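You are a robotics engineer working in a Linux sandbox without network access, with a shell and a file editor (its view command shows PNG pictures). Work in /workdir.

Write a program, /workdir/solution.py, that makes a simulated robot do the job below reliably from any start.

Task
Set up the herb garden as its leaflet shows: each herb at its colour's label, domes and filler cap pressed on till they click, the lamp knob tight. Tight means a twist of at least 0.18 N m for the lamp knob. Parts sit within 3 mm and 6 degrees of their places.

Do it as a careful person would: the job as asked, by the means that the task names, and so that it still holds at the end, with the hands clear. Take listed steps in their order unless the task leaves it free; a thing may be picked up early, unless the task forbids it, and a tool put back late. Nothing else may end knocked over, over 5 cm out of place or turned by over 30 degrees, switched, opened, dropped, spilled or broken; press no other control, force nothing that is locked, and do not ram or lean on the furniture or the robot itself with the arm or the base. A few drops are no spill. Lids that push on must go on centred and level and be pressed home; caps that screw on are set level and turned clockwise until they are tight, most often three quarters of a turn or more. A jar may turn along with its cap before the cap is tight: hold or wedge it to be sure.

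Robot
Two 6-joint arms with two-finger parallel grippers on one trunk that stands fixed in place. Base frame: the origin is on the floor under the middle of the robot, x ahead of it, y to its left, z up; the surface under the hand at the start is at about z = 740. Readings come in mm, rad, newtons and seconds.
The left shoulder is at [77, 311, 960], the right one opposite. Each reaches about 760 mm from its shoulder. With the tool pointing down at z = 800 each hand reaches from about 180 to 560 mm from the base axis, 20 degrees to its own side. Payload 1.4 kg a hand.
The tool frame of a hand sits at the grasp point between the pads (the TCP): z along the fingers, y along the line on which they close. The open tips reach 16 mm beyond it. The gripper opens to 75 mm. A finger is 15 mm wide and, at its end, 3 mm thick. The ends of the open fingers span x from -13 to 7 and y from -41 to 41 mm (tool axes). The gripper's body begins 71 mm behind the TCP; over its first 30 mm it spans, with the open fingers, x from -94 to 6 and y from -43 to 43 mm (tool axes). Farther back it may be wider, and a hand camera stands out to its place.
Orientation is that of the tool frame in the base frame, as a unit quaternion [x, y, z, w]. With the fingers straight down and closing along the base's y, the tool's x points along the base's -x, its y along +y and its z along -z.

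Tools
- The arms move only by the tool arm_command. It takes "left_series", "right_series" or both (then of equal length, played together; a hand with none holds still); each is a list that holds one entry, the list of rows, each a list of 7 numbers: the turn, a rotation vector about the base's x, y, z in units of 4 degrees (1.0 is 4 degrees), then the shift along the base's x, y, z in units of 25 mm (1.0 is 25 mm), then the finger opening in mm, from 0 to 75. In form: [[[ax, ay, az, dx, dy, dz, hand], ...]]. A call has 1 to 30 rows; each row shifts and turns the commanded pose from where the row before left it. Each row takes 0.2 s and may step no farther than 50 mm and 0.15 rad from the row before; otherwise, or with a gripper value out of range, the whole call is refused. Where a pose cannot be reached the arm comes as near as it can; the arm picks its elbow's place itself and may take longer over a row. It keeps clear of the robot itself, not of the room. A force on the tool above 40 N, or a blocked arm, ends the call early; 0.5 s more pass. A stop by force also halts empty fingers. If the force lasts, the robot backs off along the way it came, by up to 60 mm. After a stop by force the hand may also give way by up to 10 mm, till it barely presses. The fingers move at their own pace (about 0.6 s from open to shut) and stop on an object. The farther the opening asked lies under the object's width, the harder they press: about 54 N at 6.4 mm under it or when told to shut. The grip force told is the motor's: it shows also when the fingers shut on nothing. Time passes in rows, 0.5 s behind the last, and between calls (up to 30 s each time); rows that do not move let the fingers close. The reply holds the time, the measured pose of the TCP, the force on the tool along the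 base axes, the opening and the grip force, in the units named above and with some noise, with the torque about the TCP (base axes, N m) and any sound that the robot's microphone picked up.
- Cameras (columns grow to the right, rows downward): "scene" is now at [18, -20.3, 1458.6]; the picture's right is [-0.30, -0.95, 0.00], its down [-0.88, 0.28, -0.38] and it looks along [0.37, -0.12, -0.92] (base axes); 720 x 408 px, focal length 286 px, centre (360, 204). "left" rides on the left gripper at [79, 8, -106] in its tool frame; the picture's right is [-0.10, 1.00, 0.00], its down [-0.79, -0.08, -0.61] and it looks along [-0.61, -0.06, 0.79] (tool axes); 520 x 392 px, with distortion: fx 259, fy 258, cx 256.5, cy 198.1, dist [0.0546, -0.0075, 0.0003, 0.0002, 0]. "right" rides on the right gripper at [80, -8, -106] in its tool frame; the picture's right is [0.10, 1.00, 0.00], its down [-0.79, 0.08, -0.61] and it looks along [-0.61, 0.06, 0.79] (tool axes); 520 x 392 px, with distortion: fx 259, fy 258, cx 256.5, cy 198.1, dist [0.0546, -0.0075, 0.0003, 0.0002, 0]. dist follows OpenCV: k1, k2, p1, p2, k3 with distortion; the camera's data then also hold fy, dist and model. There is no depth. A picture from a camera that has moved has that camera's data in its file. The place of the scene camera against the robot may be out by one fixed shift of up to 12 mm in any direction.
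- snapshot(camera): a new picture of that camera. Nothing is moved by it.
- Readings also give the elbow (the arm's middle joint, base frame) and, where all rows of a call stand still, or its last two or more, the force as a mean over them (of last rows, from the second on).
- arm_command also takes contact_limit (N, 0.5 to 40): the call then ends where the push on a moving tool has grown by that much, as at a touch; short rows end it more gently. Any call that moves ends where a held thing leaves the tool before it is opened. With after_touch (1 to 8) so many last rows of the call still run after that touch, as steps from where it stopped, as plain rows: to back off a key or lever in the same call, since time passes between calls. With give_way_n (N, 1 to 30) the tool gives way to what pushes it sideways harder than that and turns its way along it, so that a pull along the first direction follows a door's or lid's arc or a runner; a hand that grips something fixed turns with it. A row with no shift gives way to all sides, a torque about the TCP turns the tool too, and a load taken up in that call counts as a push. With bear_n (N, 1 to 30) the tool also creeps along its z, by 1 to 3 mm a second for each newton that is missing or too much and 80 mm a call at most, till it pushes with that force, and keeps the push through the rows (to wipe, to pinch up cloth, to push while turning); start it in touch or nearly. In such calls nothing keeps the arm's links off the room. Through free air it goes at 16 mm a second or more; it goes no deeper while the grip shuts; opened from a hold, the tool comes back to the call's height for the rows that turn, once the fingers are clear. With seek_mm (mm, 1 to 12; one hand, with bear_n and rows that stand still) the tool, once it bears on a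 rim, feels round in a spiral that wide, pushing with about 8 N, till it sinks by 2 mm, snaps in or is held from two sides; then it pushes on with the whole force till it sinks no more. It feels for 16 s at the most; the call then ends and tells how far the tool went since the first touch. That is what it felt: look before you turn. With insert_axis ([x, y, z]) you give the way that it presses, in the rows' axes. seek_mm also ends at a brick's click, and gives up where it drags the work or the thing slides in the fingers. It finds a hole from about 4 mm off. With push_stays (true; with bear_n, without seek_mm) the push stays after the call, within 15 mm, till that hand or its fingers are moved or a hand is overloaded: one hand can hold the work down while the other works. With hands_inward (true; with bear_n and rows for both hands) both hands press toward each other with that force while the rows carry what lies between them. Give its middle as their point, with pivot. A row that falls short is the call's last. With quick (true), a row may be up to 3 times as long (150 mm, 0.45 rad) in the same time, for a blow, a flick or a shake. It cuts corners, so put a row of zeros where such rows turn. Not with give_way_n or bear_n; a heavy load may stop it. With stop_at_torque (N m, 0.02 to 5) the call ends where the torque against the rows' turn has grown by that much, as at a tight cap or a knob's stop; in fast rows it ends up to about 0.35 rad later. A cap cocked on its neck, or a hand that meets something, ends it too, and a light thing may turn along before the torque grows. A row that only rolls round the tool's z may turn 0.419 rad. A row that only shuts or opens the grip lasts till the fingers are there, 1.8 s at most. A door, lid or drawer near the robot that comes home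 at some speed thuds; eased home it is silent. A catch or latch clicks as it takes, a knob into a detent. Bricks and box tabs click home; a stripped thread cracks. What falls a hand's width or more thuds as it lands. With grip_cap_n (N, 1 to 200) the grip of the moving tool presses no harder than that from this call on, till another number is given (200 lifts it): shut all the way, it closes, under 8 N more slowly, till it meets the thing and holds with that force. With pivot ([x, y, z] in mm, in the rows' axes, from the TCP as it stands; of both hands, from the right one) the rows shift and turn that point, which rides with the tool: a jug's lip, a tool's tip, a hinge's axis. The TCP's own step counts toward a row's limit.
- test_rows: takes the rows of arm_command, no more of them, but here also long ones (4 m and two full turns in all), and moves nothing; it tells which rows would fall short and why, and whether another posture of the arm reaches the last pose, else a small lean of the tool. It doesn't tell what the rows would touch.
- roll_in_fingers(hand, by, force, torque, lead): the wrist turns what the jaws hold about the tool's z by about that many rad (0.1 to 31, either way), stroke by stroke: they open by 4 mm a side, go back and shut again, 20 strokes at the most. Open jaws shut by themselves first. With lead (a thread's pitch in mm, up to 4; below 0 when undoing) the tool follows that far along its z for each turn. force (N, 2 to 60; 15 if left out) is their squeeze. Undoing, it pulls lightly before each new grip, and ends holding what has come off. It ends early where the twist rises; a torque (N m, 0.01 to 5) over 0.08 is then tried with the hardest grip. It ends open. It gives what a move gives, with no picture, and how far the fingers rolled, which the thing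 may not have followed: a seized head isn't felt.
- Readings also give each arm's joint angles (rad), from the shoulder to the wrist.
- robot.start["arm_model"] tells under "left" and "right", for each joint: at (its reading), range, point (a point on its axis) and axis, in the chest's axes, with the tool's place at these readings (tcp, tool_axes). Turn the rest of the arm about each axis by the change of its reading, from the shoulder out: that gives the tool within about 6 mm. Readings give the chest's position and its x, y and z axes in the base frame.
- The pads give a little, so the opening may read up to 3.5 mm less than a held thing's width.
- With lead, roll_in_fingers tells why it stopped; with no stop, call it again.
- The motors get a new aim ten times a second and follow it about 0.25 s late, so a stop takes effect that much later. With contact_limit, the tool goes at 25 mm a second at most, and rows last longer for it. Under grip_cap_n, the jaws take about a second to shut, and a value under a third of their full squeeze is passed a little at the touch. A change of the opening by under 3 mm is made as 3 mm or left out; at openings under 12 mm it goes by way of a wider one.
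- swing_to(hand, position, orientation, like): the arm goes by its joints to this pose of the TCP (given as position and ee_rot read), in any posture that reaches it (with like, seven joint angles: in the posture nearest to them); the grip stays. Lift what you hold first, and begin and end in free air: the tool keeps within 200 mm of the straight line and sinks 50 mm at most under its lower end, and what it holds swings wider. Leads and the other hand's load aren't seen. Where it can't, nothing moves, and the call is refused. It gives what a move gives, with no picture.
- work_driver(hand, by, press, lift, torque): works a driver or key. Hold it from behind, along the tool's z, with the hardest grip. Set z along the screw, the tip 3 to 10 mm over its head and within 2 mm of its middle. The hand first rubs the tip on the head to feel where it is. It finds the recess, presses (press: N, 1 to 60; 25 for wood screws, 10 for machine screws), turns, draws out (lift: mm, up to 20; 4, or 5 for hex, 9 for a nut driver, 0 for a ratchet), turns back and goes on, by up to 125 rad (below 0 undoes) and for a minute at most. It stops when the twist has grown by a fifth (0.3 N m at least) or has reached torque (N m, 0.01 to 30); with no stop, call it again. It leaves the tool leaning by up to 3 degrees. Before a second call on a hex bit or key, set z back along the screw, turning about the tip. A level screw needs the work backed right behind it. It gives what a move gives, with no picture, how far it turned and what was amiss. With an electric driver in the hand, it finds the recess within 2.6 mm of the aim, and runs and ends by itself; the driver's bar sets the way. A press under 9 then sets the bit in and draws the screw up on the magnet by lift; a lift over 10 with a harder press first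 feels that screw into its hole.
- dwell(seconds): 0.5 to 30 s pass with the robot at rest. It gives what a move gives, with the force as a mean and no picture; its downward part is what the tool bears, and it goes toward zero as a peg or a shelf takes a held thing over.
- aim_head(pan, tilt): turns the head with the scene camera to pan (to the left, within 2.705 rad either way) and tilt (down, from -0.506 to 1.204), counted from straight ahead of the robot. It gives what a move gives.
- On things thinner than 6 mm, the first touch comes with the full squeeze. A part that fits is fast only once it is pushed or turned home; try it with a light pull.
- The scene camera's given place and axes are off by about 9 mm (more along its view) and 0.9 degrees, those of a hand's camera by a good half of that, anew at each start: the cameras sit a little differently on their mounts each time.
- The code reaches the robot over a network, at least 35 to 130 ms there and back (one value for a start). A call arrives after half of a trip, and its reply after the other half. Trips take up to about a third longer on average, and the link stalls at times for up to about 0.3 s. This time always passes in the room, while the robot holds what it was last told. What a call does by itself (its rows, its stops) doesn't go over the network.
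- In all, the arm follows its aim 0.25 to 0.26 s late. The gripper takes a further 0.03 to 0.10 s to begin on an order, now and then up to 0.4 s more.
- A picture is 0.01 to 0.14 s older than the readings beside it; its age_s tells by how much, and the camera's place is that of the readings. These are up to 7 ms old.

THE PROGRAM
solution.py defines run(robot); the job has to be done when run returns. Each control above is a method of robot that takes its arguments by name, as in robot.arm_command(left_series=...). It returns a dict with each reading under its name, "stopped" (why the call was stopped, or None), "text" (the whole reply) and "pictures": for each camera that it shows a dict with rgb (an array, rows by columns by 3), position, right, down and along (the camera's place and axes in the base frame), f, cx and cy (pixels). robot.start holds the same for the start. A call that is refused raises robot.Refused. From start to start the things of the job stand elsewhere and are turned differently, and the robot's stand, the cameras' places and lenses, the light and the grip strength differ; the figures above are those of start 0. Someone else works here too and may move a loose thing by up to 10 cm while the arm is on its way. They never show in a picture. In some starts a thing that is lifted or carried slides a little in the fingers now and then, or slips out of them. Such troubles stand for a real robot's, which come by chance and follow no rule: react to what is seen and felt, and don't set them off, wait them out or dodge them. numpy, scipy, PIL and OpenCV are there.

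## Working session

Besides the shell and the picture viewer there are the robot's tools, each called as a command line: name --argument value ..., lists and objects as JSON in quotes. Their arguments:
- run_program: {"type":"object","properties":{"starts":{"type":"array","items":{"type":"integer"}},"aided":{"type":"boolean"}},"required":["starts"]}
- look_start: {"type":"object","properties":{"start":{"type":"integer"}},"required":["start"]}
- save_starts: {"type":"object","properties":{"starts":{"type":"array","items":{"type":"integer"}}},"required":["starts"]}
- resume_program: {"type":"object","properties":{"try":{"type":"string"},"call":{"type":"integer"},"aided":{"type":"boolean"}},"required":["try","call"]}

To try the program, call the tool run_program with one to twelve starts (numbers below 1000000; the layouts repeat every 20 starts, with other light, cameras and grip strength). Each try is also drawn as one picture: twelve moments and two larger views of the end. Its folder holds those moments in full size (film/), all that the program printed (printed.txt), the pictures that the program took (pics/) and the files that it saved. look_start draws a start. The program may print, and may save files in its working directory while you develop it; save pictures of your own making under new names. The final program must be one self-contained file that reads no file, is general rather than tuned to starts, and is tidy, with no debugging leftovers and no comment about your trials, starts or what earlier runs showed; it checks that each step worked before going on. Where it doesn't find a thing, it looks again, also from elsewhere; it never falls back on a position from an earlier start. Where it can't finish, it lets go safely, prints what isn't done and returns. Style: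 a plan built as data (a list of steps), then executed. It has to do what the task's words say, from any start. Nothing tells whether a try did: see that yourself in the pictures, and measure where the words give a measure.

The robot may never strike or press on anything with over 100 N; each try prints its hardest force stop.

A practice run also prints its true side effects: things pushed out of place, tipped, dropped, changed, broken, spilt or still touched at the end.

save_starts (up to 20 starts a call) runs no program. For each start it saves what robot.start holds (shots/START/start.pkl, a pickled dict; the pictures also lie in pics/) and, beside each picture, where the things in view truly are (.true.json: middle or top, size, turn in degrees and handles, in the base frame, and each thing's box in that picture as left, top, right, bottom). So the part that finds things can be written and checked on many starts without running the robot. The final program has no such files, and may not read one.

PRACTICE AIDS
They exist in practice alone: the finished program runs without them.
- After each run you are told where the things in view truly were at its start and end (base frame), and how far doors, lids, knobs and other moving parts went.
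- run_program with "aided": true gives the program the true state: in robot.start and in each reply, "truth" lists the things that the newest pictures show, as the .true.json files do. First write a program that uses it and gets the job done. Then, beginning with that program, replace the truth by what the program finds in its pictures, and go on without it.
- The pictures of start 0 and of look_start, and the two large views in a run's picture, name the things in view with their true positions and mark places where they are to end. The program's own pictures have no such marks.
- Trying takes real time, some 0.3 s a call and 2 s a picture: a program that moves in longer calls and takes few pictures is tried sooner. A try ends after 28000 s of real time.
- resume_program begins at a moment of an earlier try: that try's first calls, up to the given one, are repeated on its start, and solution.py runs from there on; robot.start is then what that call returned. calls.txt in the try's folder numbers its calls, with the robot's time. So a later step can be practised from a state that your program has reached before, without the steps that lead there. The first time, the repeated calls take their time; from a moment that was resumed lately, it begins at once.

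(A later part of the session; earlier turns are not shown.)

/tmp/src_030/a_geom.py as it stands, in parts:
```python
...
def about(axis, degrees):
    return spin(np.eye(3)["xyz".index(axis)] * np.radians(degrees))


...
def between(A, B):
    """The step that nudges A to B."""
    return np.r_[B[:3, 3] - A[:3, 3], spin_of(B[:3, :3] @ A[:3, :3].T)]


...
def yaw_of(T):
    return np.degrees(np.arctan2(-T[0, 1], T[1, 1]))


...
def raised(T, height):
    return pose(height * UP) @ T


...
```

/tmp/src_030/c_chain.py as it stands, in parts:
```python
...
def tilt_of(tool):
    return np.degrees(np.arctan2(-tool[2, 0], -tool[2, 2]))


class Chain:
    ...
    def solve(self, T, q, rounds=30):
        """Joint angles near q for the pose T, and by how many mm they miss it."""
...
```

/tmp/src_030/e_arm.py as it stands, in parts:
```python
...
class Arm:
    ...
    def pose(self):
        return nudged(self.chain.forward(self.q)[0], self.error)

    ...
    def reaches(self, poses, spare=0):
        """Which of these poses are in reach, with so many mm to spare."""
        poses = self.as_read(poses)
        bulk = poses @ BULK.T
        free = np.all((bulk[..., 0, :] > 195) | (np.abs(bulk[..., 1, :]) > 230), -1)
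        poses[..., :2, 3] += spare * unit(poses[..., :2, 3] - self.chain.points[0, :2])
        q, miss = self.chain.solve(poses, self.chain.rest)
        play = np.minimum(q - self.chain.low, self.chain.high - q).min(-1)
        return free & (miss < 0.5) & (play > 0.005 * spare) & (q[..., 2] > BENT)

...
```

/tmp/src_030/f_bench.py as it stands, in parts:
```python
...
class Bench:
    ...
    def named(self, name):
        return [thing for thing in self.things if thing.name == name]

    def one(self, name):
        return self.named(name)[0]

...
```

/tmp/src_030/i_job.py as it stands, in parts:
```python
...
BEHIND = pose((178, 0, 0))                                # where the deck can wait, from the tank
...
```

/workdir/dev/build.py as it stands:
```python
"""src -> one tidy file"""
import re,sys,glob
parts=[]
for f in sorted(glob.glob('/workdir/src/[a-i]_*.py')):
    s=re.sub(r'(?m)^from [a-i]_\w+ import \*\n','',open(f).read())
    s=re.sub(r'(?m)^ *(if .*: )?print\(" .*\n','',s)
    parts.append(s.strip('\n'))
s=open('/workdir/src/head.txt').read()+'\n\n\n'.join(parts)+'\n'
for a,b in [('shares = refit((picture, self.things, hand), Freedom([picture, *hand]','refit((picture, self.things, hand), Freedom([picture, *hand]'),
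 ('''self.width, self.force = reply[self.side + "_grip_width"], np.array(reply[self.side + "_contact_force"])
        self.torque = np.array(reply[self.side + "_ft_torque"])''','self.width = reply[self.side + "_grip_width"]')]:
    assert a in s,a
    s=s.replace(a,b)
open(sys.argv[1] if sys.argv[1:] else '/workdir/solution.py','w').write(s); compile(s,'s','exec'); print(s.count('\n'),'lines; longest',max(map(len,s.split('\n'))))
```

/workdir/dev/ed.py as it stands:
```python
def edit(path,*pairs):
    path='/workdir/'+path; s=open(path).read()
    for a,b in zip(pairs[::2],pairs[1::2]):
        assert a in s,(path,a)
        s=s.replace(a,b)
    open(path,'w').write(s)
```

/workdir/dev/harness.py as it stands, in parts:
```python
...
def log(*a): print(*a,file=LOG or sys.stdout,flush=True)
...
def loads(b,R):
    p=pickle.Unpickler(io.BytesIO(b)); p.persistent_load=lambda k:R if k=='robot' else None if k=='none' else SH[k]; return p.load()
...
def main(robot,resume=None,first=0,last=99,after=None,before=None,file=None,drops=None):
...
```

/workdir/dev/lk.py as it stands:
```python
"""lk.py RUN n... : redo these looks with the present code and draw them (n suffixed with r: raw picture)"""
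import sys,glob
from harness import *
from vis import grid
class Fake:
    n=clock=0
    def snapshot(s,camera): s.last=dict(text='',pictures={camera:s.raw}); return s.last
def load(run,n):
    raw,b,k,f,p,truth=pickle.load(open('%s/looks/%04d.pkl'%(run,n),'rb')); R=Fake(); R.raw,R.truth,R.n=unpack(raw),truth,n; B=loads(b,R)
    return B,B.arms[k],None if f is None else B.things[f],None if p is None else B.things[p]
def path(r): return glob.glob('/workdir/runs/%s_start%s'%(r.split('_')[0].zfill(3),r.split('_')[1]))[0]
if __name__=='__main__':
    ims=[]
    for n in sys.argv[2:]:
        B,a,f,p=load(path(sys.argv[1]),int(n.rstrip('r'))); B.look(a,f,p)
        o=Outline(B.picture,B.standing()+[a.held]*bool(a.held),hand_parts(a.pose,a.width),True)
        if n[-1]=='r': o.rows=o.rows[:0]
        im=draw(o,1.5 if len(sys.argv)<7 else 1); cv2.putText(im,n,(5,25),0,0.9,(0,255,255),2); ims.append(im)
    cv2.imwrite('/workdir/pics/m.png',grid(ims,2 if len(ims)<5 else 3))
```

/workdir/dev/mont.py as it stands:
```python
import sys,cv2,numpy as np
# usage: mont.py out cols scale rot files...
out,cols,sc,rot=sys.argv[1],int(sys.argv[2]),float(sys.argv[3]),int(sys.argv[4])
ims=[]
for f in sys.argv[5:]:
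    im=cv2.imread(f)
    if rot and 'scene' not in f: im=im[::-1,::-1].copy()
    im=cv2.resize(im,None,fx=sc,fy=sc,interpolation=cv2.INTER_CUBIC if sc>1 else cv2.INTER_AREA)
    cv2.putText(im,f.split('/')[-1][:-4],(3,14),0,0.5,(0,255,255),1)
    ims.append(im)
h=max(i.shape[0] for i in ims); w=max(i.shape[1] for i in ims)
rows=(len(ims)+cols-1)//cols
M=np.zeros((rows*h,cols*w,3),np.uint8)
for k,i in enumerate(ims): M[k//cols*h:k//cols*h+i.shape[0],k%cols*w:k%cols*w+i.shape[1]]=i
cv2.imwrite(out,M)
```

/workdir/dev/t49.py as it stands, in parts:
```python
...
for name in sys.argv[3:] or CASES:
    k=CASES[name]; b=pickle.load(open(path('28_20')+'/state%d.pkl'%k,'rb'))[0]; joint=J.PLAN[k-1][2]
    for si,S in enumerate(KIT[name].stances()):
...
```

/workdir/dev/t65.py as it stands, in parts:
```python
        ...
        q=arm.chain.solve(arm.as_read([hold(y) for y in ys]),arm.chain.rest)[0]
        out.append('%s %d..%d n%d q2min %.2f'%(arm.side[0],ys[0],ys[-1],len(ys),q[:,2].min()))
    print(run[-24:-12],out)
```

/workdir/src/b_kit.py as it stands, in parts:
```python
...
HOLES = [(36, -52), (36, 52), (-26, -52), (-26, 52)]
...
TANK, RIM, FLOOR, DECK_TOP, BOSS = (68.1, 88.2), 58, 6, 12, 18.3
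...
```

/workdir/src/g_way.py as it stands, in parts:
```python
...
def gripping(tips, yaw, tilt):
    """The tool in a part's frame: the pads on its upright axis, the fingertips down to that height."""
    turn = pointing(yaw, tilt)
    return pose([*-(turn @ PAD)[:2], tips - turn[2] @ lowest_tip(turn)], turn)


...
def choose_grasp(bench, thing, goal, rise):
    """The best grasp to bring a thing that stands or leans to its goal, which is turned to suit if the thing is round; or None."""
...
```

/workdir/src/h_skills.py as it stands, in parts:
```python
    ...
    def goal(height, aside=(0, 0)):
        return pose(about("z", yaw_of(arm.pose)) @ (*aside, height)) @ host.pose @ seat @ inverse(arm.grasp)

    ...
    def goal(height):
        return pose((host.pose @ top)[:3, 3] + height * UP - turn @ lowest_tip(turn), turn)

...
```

```bash
cd /workdir/dev && cat > t67.py <<'E'
from lk import *
np.set_printoptions(precision=3,suppress=True,linewidth=200)
for run in sorted(glob.glob('/workdir/runs/03[1-3]_*')):
    steps=[(int(l.split()[4]),int(l.split()[2])) for l in open(run+'/log.txt') if l.startswith('== STEP')]
    c=0
    for f in sorted(glob.glob(run+'/looks/[0-9]*.pkl')):
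        raw,b,k,fo,p,truth=pickle.load(open(f,'rb')); B=loads(b,None); a=B.arms[k]
        if a.q[3]>1.34 and abs(a.q[4]-1.57)>0.3 and c<5:
            c+=1; qa=a.ideal.solve(a.aim,a.q)[0]; print(run[-7:],f[-8:-4],k,a.q,(qa-a.q)[2:4],a.torque,a.told[:3,3].round(),round(yaw_of(a.told)))
E
python t67.py
```

```text
start12 0752 1 [ 0.487  0.851  0.747  1.342  1.089 -1.333] [0.001 0.005] [-0.04  0.03 -0.03] [487. -31. 948.] 106
start12 0758 1 [ 0.491  0.856  0.747  1.346  1.091 -1.335] [-0.023  0.018] [-0.01 -0.02 -0.01] [485. -30. 946.] 106
start12 0763 1 [ 0.489  0.875  0.707  1.37   1.087 -1.328] [-0.005  0.007] [ 0.   -0.02 -0.02] [486. -30. 947.] 106
start12 0768 1 [ 0.487  0.88   0.7    1.375  1.087 -1.333] [-0.006  0.007] [-0.01 -0.04 -0.02] [486. -29. 946.] 106
start12 0774 1 [ 0.492  0.866  0.728  1.354  1.091 -1.325] [0.001 0.006] [-0.02  0.01 -0.04] [486. -28. 946.] 106
start13 0639 1 [ 0.473  0.833  0.679  1.388  1.131 -0.998] [-0.011  0.002] [-0.06 -0.01 -0.07] [479. -42. 973.] 88
start13 0687 1 [0.632 0.901 0.677 1.379 2.015 1.15 ] [-0.019  0.013] [0.06 0.   0.  ] [483. -33. 941.] -32
start13 0699 1 [ 0.463  0.889  0.71   1.353  1.093 -1.007] [ 0.01 -0.01] [-0.05 -0.03 -0.04] [482. -41. 941.] 88
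start13 0703 1 [0.632 0.924 0.635 1.41  2.008 1.155] [ 0.003 -0.002] [0.06 0.02 0.03] [482. -32. 940.] -32
start13 0715 1 [ 0.463  0.884  0.721  1.344  1.089 -1.002] [ 0.008 -0.007] [-0.04  0.01 -0.03] [483. -41. 940.] 88
start14 0774 1 [ 0.477  0.849  0.763  1.346  1.035 -1.415] [ 0.019 -0.018] [-0.02 -0.06 -0.02] [485. -28. 948.] 109
start14 0780 1 [ 0.477  0.859  0.738  1.361  1.035 -1.421] [ 0.043 -0.032] [-0.02 -0.04 -0.03] [486. -27. 949.] 110
start14 0784 1 [0.686 0.866 0.714 1.377 2.072 1.358] [ 0.013 -0.001] [ 0.06 -0.02  0.03] [475. -15. 950.] -40
start14 0803 1 [0.68  0.845 0.754 1.354 2.053 1.353] [0.006 0.003] [ 0.07 -0.01  0.01] [473. -16. 949.] -40
start14 0813 1 [ 0.477  0.863  0.749  1.351  1.028 -1.417] [ 0.062 -0.045] [-0.06  0.01 -0.05] [486. -27. 944.] 110
start17 0647 1 [ 0.469  0.797  0.738  1.37   1.095 -1.094] [-0.036  0.018] [-0.02 -0.01 -0.04] [476. -42. 975.] 93
start17 0682 1 [0.642 0.845 0.773 1.346 2.024 1.288] [-0.012  0.008] [0.04 0.02 0.02] [478. -31. 943.] -39
start17 0698 1 [0.64  0.858 0.754 1.356 2.022 1.292] [-0.026  0.019] [ 0.03 -0.02  0.04] [478. -30. 942.] -39
start17 0714 1 [0.64  0.873 0.724 1.379 2.013 1.292] [-0.004 -0.   ] [-0.02  0.07  0.  ] [478. -29. 941.] -39
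start17 0731 1 [0.639 0.856 0.768 1.346 2.013 1.29 ] [-0.026  0.016] [ 0.    0.   -0.01] [478. -29. 939.] -39
start18 1119 1 [ 0.466  0.804  0.738  1.372  1.091 -1.117] [-0.082  0.041] [-0.03 -0.02 -0.01] [478. -43. 972.] 94
start18 1163 1 [ 0.452  0.854  0.775  1.344  1.058 -1.133] [-0.056  0.026] [-0.04 -0.07  0.  ] [480. -45. 941.] 94
start18 1171 1 [ 0.456  0.863  0.759  1.353  1.063 -1.127] [-0.055  0.027] [-0.03 -0.02  0.  ] [480. -44. 941.] 94
start18 1176 1 [ 0.458  0.873  0.735  1.367  1.065 -1.133] [-0.034  0.014] [-0.05 -0.01 -0.01] [480. -43. 942.] 94
start18 1181 1 [ 0.459  0.856  0.77   1.347  1.069 -1.124] [-0.071  0.036] [ 0.   -0.03  0.02] [479. -44. 941.] 94
start20 1275 1 [0.101 1.05  0.798 1.382 1.025 0.161] [-0.038  0.029] [-0.09 -0.01 -0.03] [ 488. -164.  874.] -8
start20 1344 1 [ 0.473  0.865  0.75   1.347  1.085 -1.162] [-0.051  0.041] [-0.07 -0.01 -0.01] [481. -39. 941.] 96
start20 1346 1 [ 0.465  0.893  0.702  1.382  1.075 -1.166] [-0.045  0.035] [-0.02 -0.03 -0.03] [482. -40. 940.] 96
start20 1351 1 [ 0.466  0.884  0.714  1.374  1.075 -1.168] [-0.053  0.041] [-0.04  0.03 -0.03] [482. -40. 941.] 96
start20 1356 1 [ 0.471  0.905  0.67   1.407  1.087 -1.162] [-0.051  0.033] [-0.06  0.   -0.03] [482. -39. 942.] 96
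start21 0668 1 [ 0.492  0.845  0.642  1.414  1.115 -1.159] [-0.007  0.004] [ 0.02 -0.03 -0.04] [480. -32. 976.] 97
start21 0734 1 [0.652 0.893 0.716 1.363 2.022 1.223] [-0.048  0.036] [ 0.    0.01 -0.02] [478. -25. 935.] -35
start21 0765 1 [ 0.473  0.928  0.637  1.412  1.073 -1.169] [ 0.012 -0.011] [-0.02  0.02 -0.03] [484. -34. 941.] 97
start22 0632 1 [ 0.466  0.852  0.648  1.417  1.087 -1.121] [-0.037  0.017] [ 0.   -0.04 -0.03] [481. -40. 973.] 94
start22 0680 1 [0.647 0.875 0.733 1.342 2.027 1.154] [-0.006 -0.002] [0.04 0.02 0.02] [479. -28. 940.] -32
start22 0687 1 [ 0.463  0.886  0.717  1.351  1.059 -1.121] [ 0.009 -0.007] [0.03 0.01 0.02] [484. -37. 941.] 94
start22 0692 1 [ 0.461  0.88   0.733  1.344  1.058 -1.122] [-0.002 -0.   ] [ 0.   -0.03 -0.04] [484. -38. 940.] 94
start22 0705 1 [ 0.459  0.879  0.738  1.342  1.052 -1.124] [ 0.016 -0.007] [ 0.   -0.07  0.01] [483. -38. 939.] 94
```

```bash
cd /workdir/dev && cat > t68.py <<'E'
from lk import *
np.set_printoptions(precision=3,suppress=True,linewidth=200)
for run in sorted(glob.glob('/workdir/runs/033_*')):
    L=[]
    for f in sorted(glob.glob(run+'/looks/[0-9]*.pkl')):
        raw,b,k,fo,p,truth=pickle.load(open(f,'rb')); B=loads(b,None); a=B.arms[k]
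        if k==1: L.append(a.q)
    L=np.array(L); a=B.arms[1]; s=np.abs(L[:,4]-1.57)>0.3
    print(run[-7:],'straight',L[~s][L[~s][:,3].argmax()],'side',L[s][L[s][:,3].argmax()] if s.any() else '','zero',a.ideal.rest-a.chain.rest, a.chain.points[0].round())
E
python t68.py; cd ..; python dev/mont.py pics/m.png 2 1.3 1 runs/038_start14/pics/009_scene.png runs/038_start14/pics/018_scene.png runs/038_start14/pics/010_left.png runs/038_start14/pics/019_left.png; python - <<'E'
import cv2,numpy as np
ims=[cv2.resize(cv2.imread('/workdir/runs/038_start14/pics/%s_scene.png'%n)[110:290,270:450],None,fx=4,fy=4,interpolation=cv2.INTER_CUBIC) for n in ('009','018')]
cv2.imwrite('/workdir/pics/m2.png',(255*(np.hstack(ims)/255.)**0.6).astype(np.uint8))
E
```

```text
start12 straight [0.658 0.755 0.735 1.489 1.698 0.548] side [ 0.485  0.921  0.654  1.407  1.085 -1.333] zero [ 0.004  0.015 -0.001  0.028 -0.03   0.058] [  71. -309.  920.]
start13 straight [ 0.279  1.013  0.632  1.426  1.573 -0.428] side [0.633 0.952 0.592 1.436 2.    1.147] zero [-0.     0.01  -0.004 -0.034  0.012 -0.032] [  52. -300.  921.]
start14 straight [0.652 0.69  0.834 1.401 1.677 0.625] side [0.686 0.866 0.714 1.377 2.072 1.358] zero [-0.002  0.012 -0.009  0.095  0.006  0.023] [  81. -299.  917.]
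start15 straight [0.703 0.987 0.752 1.264 1.621 0.365] side [0.75  0.437 1.81  0.461 1.915 0.599] zero [-0.006  0.013 -0.01   0.016 -0.001  0.043] [  62. -300.  918.]
start16 straight [-0.241  0.816  0.822  1.353  1.581  0.454] side [ 0.328  1.034  1.22   1.293  2.092 -1.178] zero [-0.007  0.003 -0.     0.003 -0.021  0.012] [  63. -302.  918.]
start17 straight [0.621 0.741 0.782 1.499 1.645 0.668] side [0.64  0.873 0.724 1.379 2.013 1.292] zero [-0.003  0.009 -0.002  0.     0.016 -0.046] [  59. -294.  920.]
start18 straight [0.616 0.69  0.874 1.433 1.651 0.611] side [ 0.442  0.907  0.698  1.395  1.038 -1.152] zero [ 0.02   0.005 -0.001 -0.024  0.01  -0.011] [  61. -304.  916.]
start19 straight [0.548 1.02  0.599 1.258 1.571 0.503] side [0.766 0.435 1.834 0.433 1.929 0.707] zero [-0.003  0.017 -0.011  0.056 -0.02  -0.019] [  74. -301.  917.]
start20 straight [0.642 0.689 0.815 1.457 1.709 0.6  ] side [ 0.461  0.978  0.555  1.48   1.073 -1.178] zero [ 0.001  0.007 -0.001 -0.038  0.006  0.004] [  52. -301.  920.]
start21 straight [0.635 0.706 0.824 1.431 1.665 0.623] side [ 0.492  0.845  0.642  1.414  1.115 -1.159] zero [-0.021  0.006  0.006  0.003  0.005  0.001] [  57. -294.  921.]
start22 straight [0.614 0.72  0.812 1.447 1.643 0.62 ] side [ 0.466  0.852  0.648  1.417  1.087 -1.121] zero [ 0.009  0.003  0.001 -0.01   0.017 -0.022] [  61. -301.  920.]
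start23 straight [0.461 0.873 0.932 1.339 1.565 0.515] side [0.728 0.458 1.772 0.525 1.897 0.674] zero [ 0.009  0.002  0.007 -0.018  0.003 -0.027] [  63. -303.  922.]
```

View /workdir/pics/m2.png

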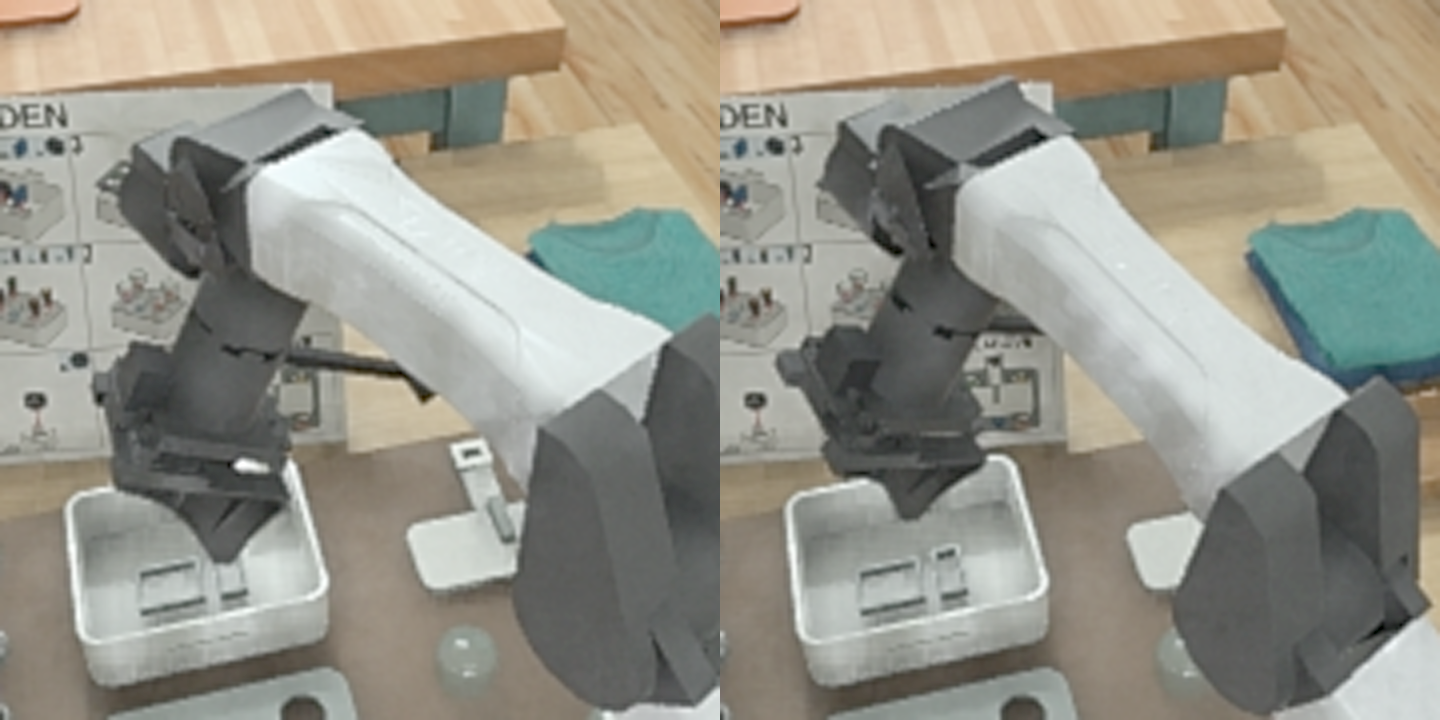

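```bash
cd /workdir/dev && cat > t69.py <<'E'
from harness import *
import glob
def grasps(run):
    out=[]
    for k,step in enumerate(J.PLAN):
        f=run+'/state%d.pkl'%k
        if not os.path.exists(f) or k in(0,23): continue
        B=loads(pickle.load(open(f,'rb'))[0],None)
        try:
            if k==1: part=B.one('deck'); g=choose_grasp(B,part,raised(B.site@BEHIND,RIM),0)
            elif k==2: part=B.one('tank'); g=choose_grasp(B,part,B.site,30)
            elif k==22:
                knob=B.one('knob'); yaws=np.arange(120,-121,-6)
                hold=lambda yaw: knob.pose@pose(turn=about('z',-yaw_of(knob.pose)))@gripping(knob.kind.tips,yaw,30)
                arm,ys=max(((a,yaws[a.reaches([hold(y) for y in yaws],22)]) for a in B.arms),key=lambda p:len(p[1]))
                out.append((k,'%s %d..%d'%(arm.side[0],ys[0],ys[-1]))); continue
            else:
                j=step[2]; host=B.one(j.host); rest=j.seat if j.rest is None else j.rest
                name=B.herbs[HOLES.index(tuple(rest[:2,3]))] if j.part=='plug' else j.part
                part=min((t for t in B.named(name) if not t.host),key=lambda t:np.linalg.norm(between(t.pose,host.pose@rest)[:2]))
                if any(a.held is part for a in B.arms): continue
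                g=choose_grasp(B,part,host.pose@j.seat,j.depth+15)
        except ValueError: continue
        out.append((k,g and '%s y%.0f t%.0f>%.0f'%(g.arm.side[0],yaw_of(part.pose@g.tool),tilt_of(part.pose@g.tool),yaw_of(g.goal@g.tool))))
    return out
R={r[-11:]:grasps(r) for r in sorted(glob.glob('/workdir/runs/03[23]_*'))}
pickle.dump(R,open(sys.argv[1],'wb'))
E
cp -r ../src /tmp/src_036; (python t69.py /tmp/g_old.pkl) && python - <<'E'
from ed import edit
edit('src/e_arm.py','''        play = np.minimum(q - self.chain.low, self.chain.high - q).min(-1)
''','''        early = 2 * (self.ideal.rest - self.chain.rest)   # a joint whose zero is out meets one of its stops early
        play = np.minimum(q - self.chain.low + np.minimum(early, 0), self.chain.high - np.maximum(early, 0) - q).min(-1)
''')
E
python t69.py /tmp/g_new.pkl; python - <<'E'
import pickle
A,B=(pickle.load(open('/tmp/g_%s.pkl'%n,'rb')) for n in('old','new'))
for r in A: print(r,len(A[r]),[(k,a,b) for (k,a),(_,b) in zip(A[r],B[r]) if a!=b or not a])
E
```

```text
/032_start0 5 []
/032_start1 5 []
032_start10 5 []
032_start11 5 []
/032_start2 5 []
/032_start3 5 []
/032_start4 5 []
/032_start5 5 []
/032_start6 5 []
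/032_start7 5 []
/032_start8 5 []
/032_start9 5 []
033_start12 21 []
033_start13 21 []
033_start14 21 [(22, 'r 102..-36', 'r 96..-30')]
033_start15 18 [(8, None, None)]
033_start16 18 []
033_start17 21 []
033_start18 22 []
033_start19 18 []
033_start20 21 []
033_start21 21 []
033_start22 21 []
033_start23 19 []
```

```bash
cd /workdir && python dev/build.py dev/sol_039.py && cat > solution.py <<'E'
import sys,os; sys.path[:0]=['/workdir/src','/workdir/dev']
import harness
S=int(os.getcwd().split('start')[-1])
D={0: {3:6, 9:8, 20:7},1: {4:8, 11:6, 19:3},2: {3:11, 15:7, 21:10},3: {4:12, 7:9, 20:12},4: {3:3, 10:12, 19:9},5: {4:4, 12:10, 18:8},
6: {8:4, 13:13, 20:3},7: {6:11, 14:7, 19:14},8: {7:13, 16:3, 21:6},9: {11:12, 17:9, 20:16},10: {6:3, 9:3, 13:5},14: {}}
def run(robot):
    harness.main(robot,drops=D[S])
E
```

```text
1972 lines; longest 152
```

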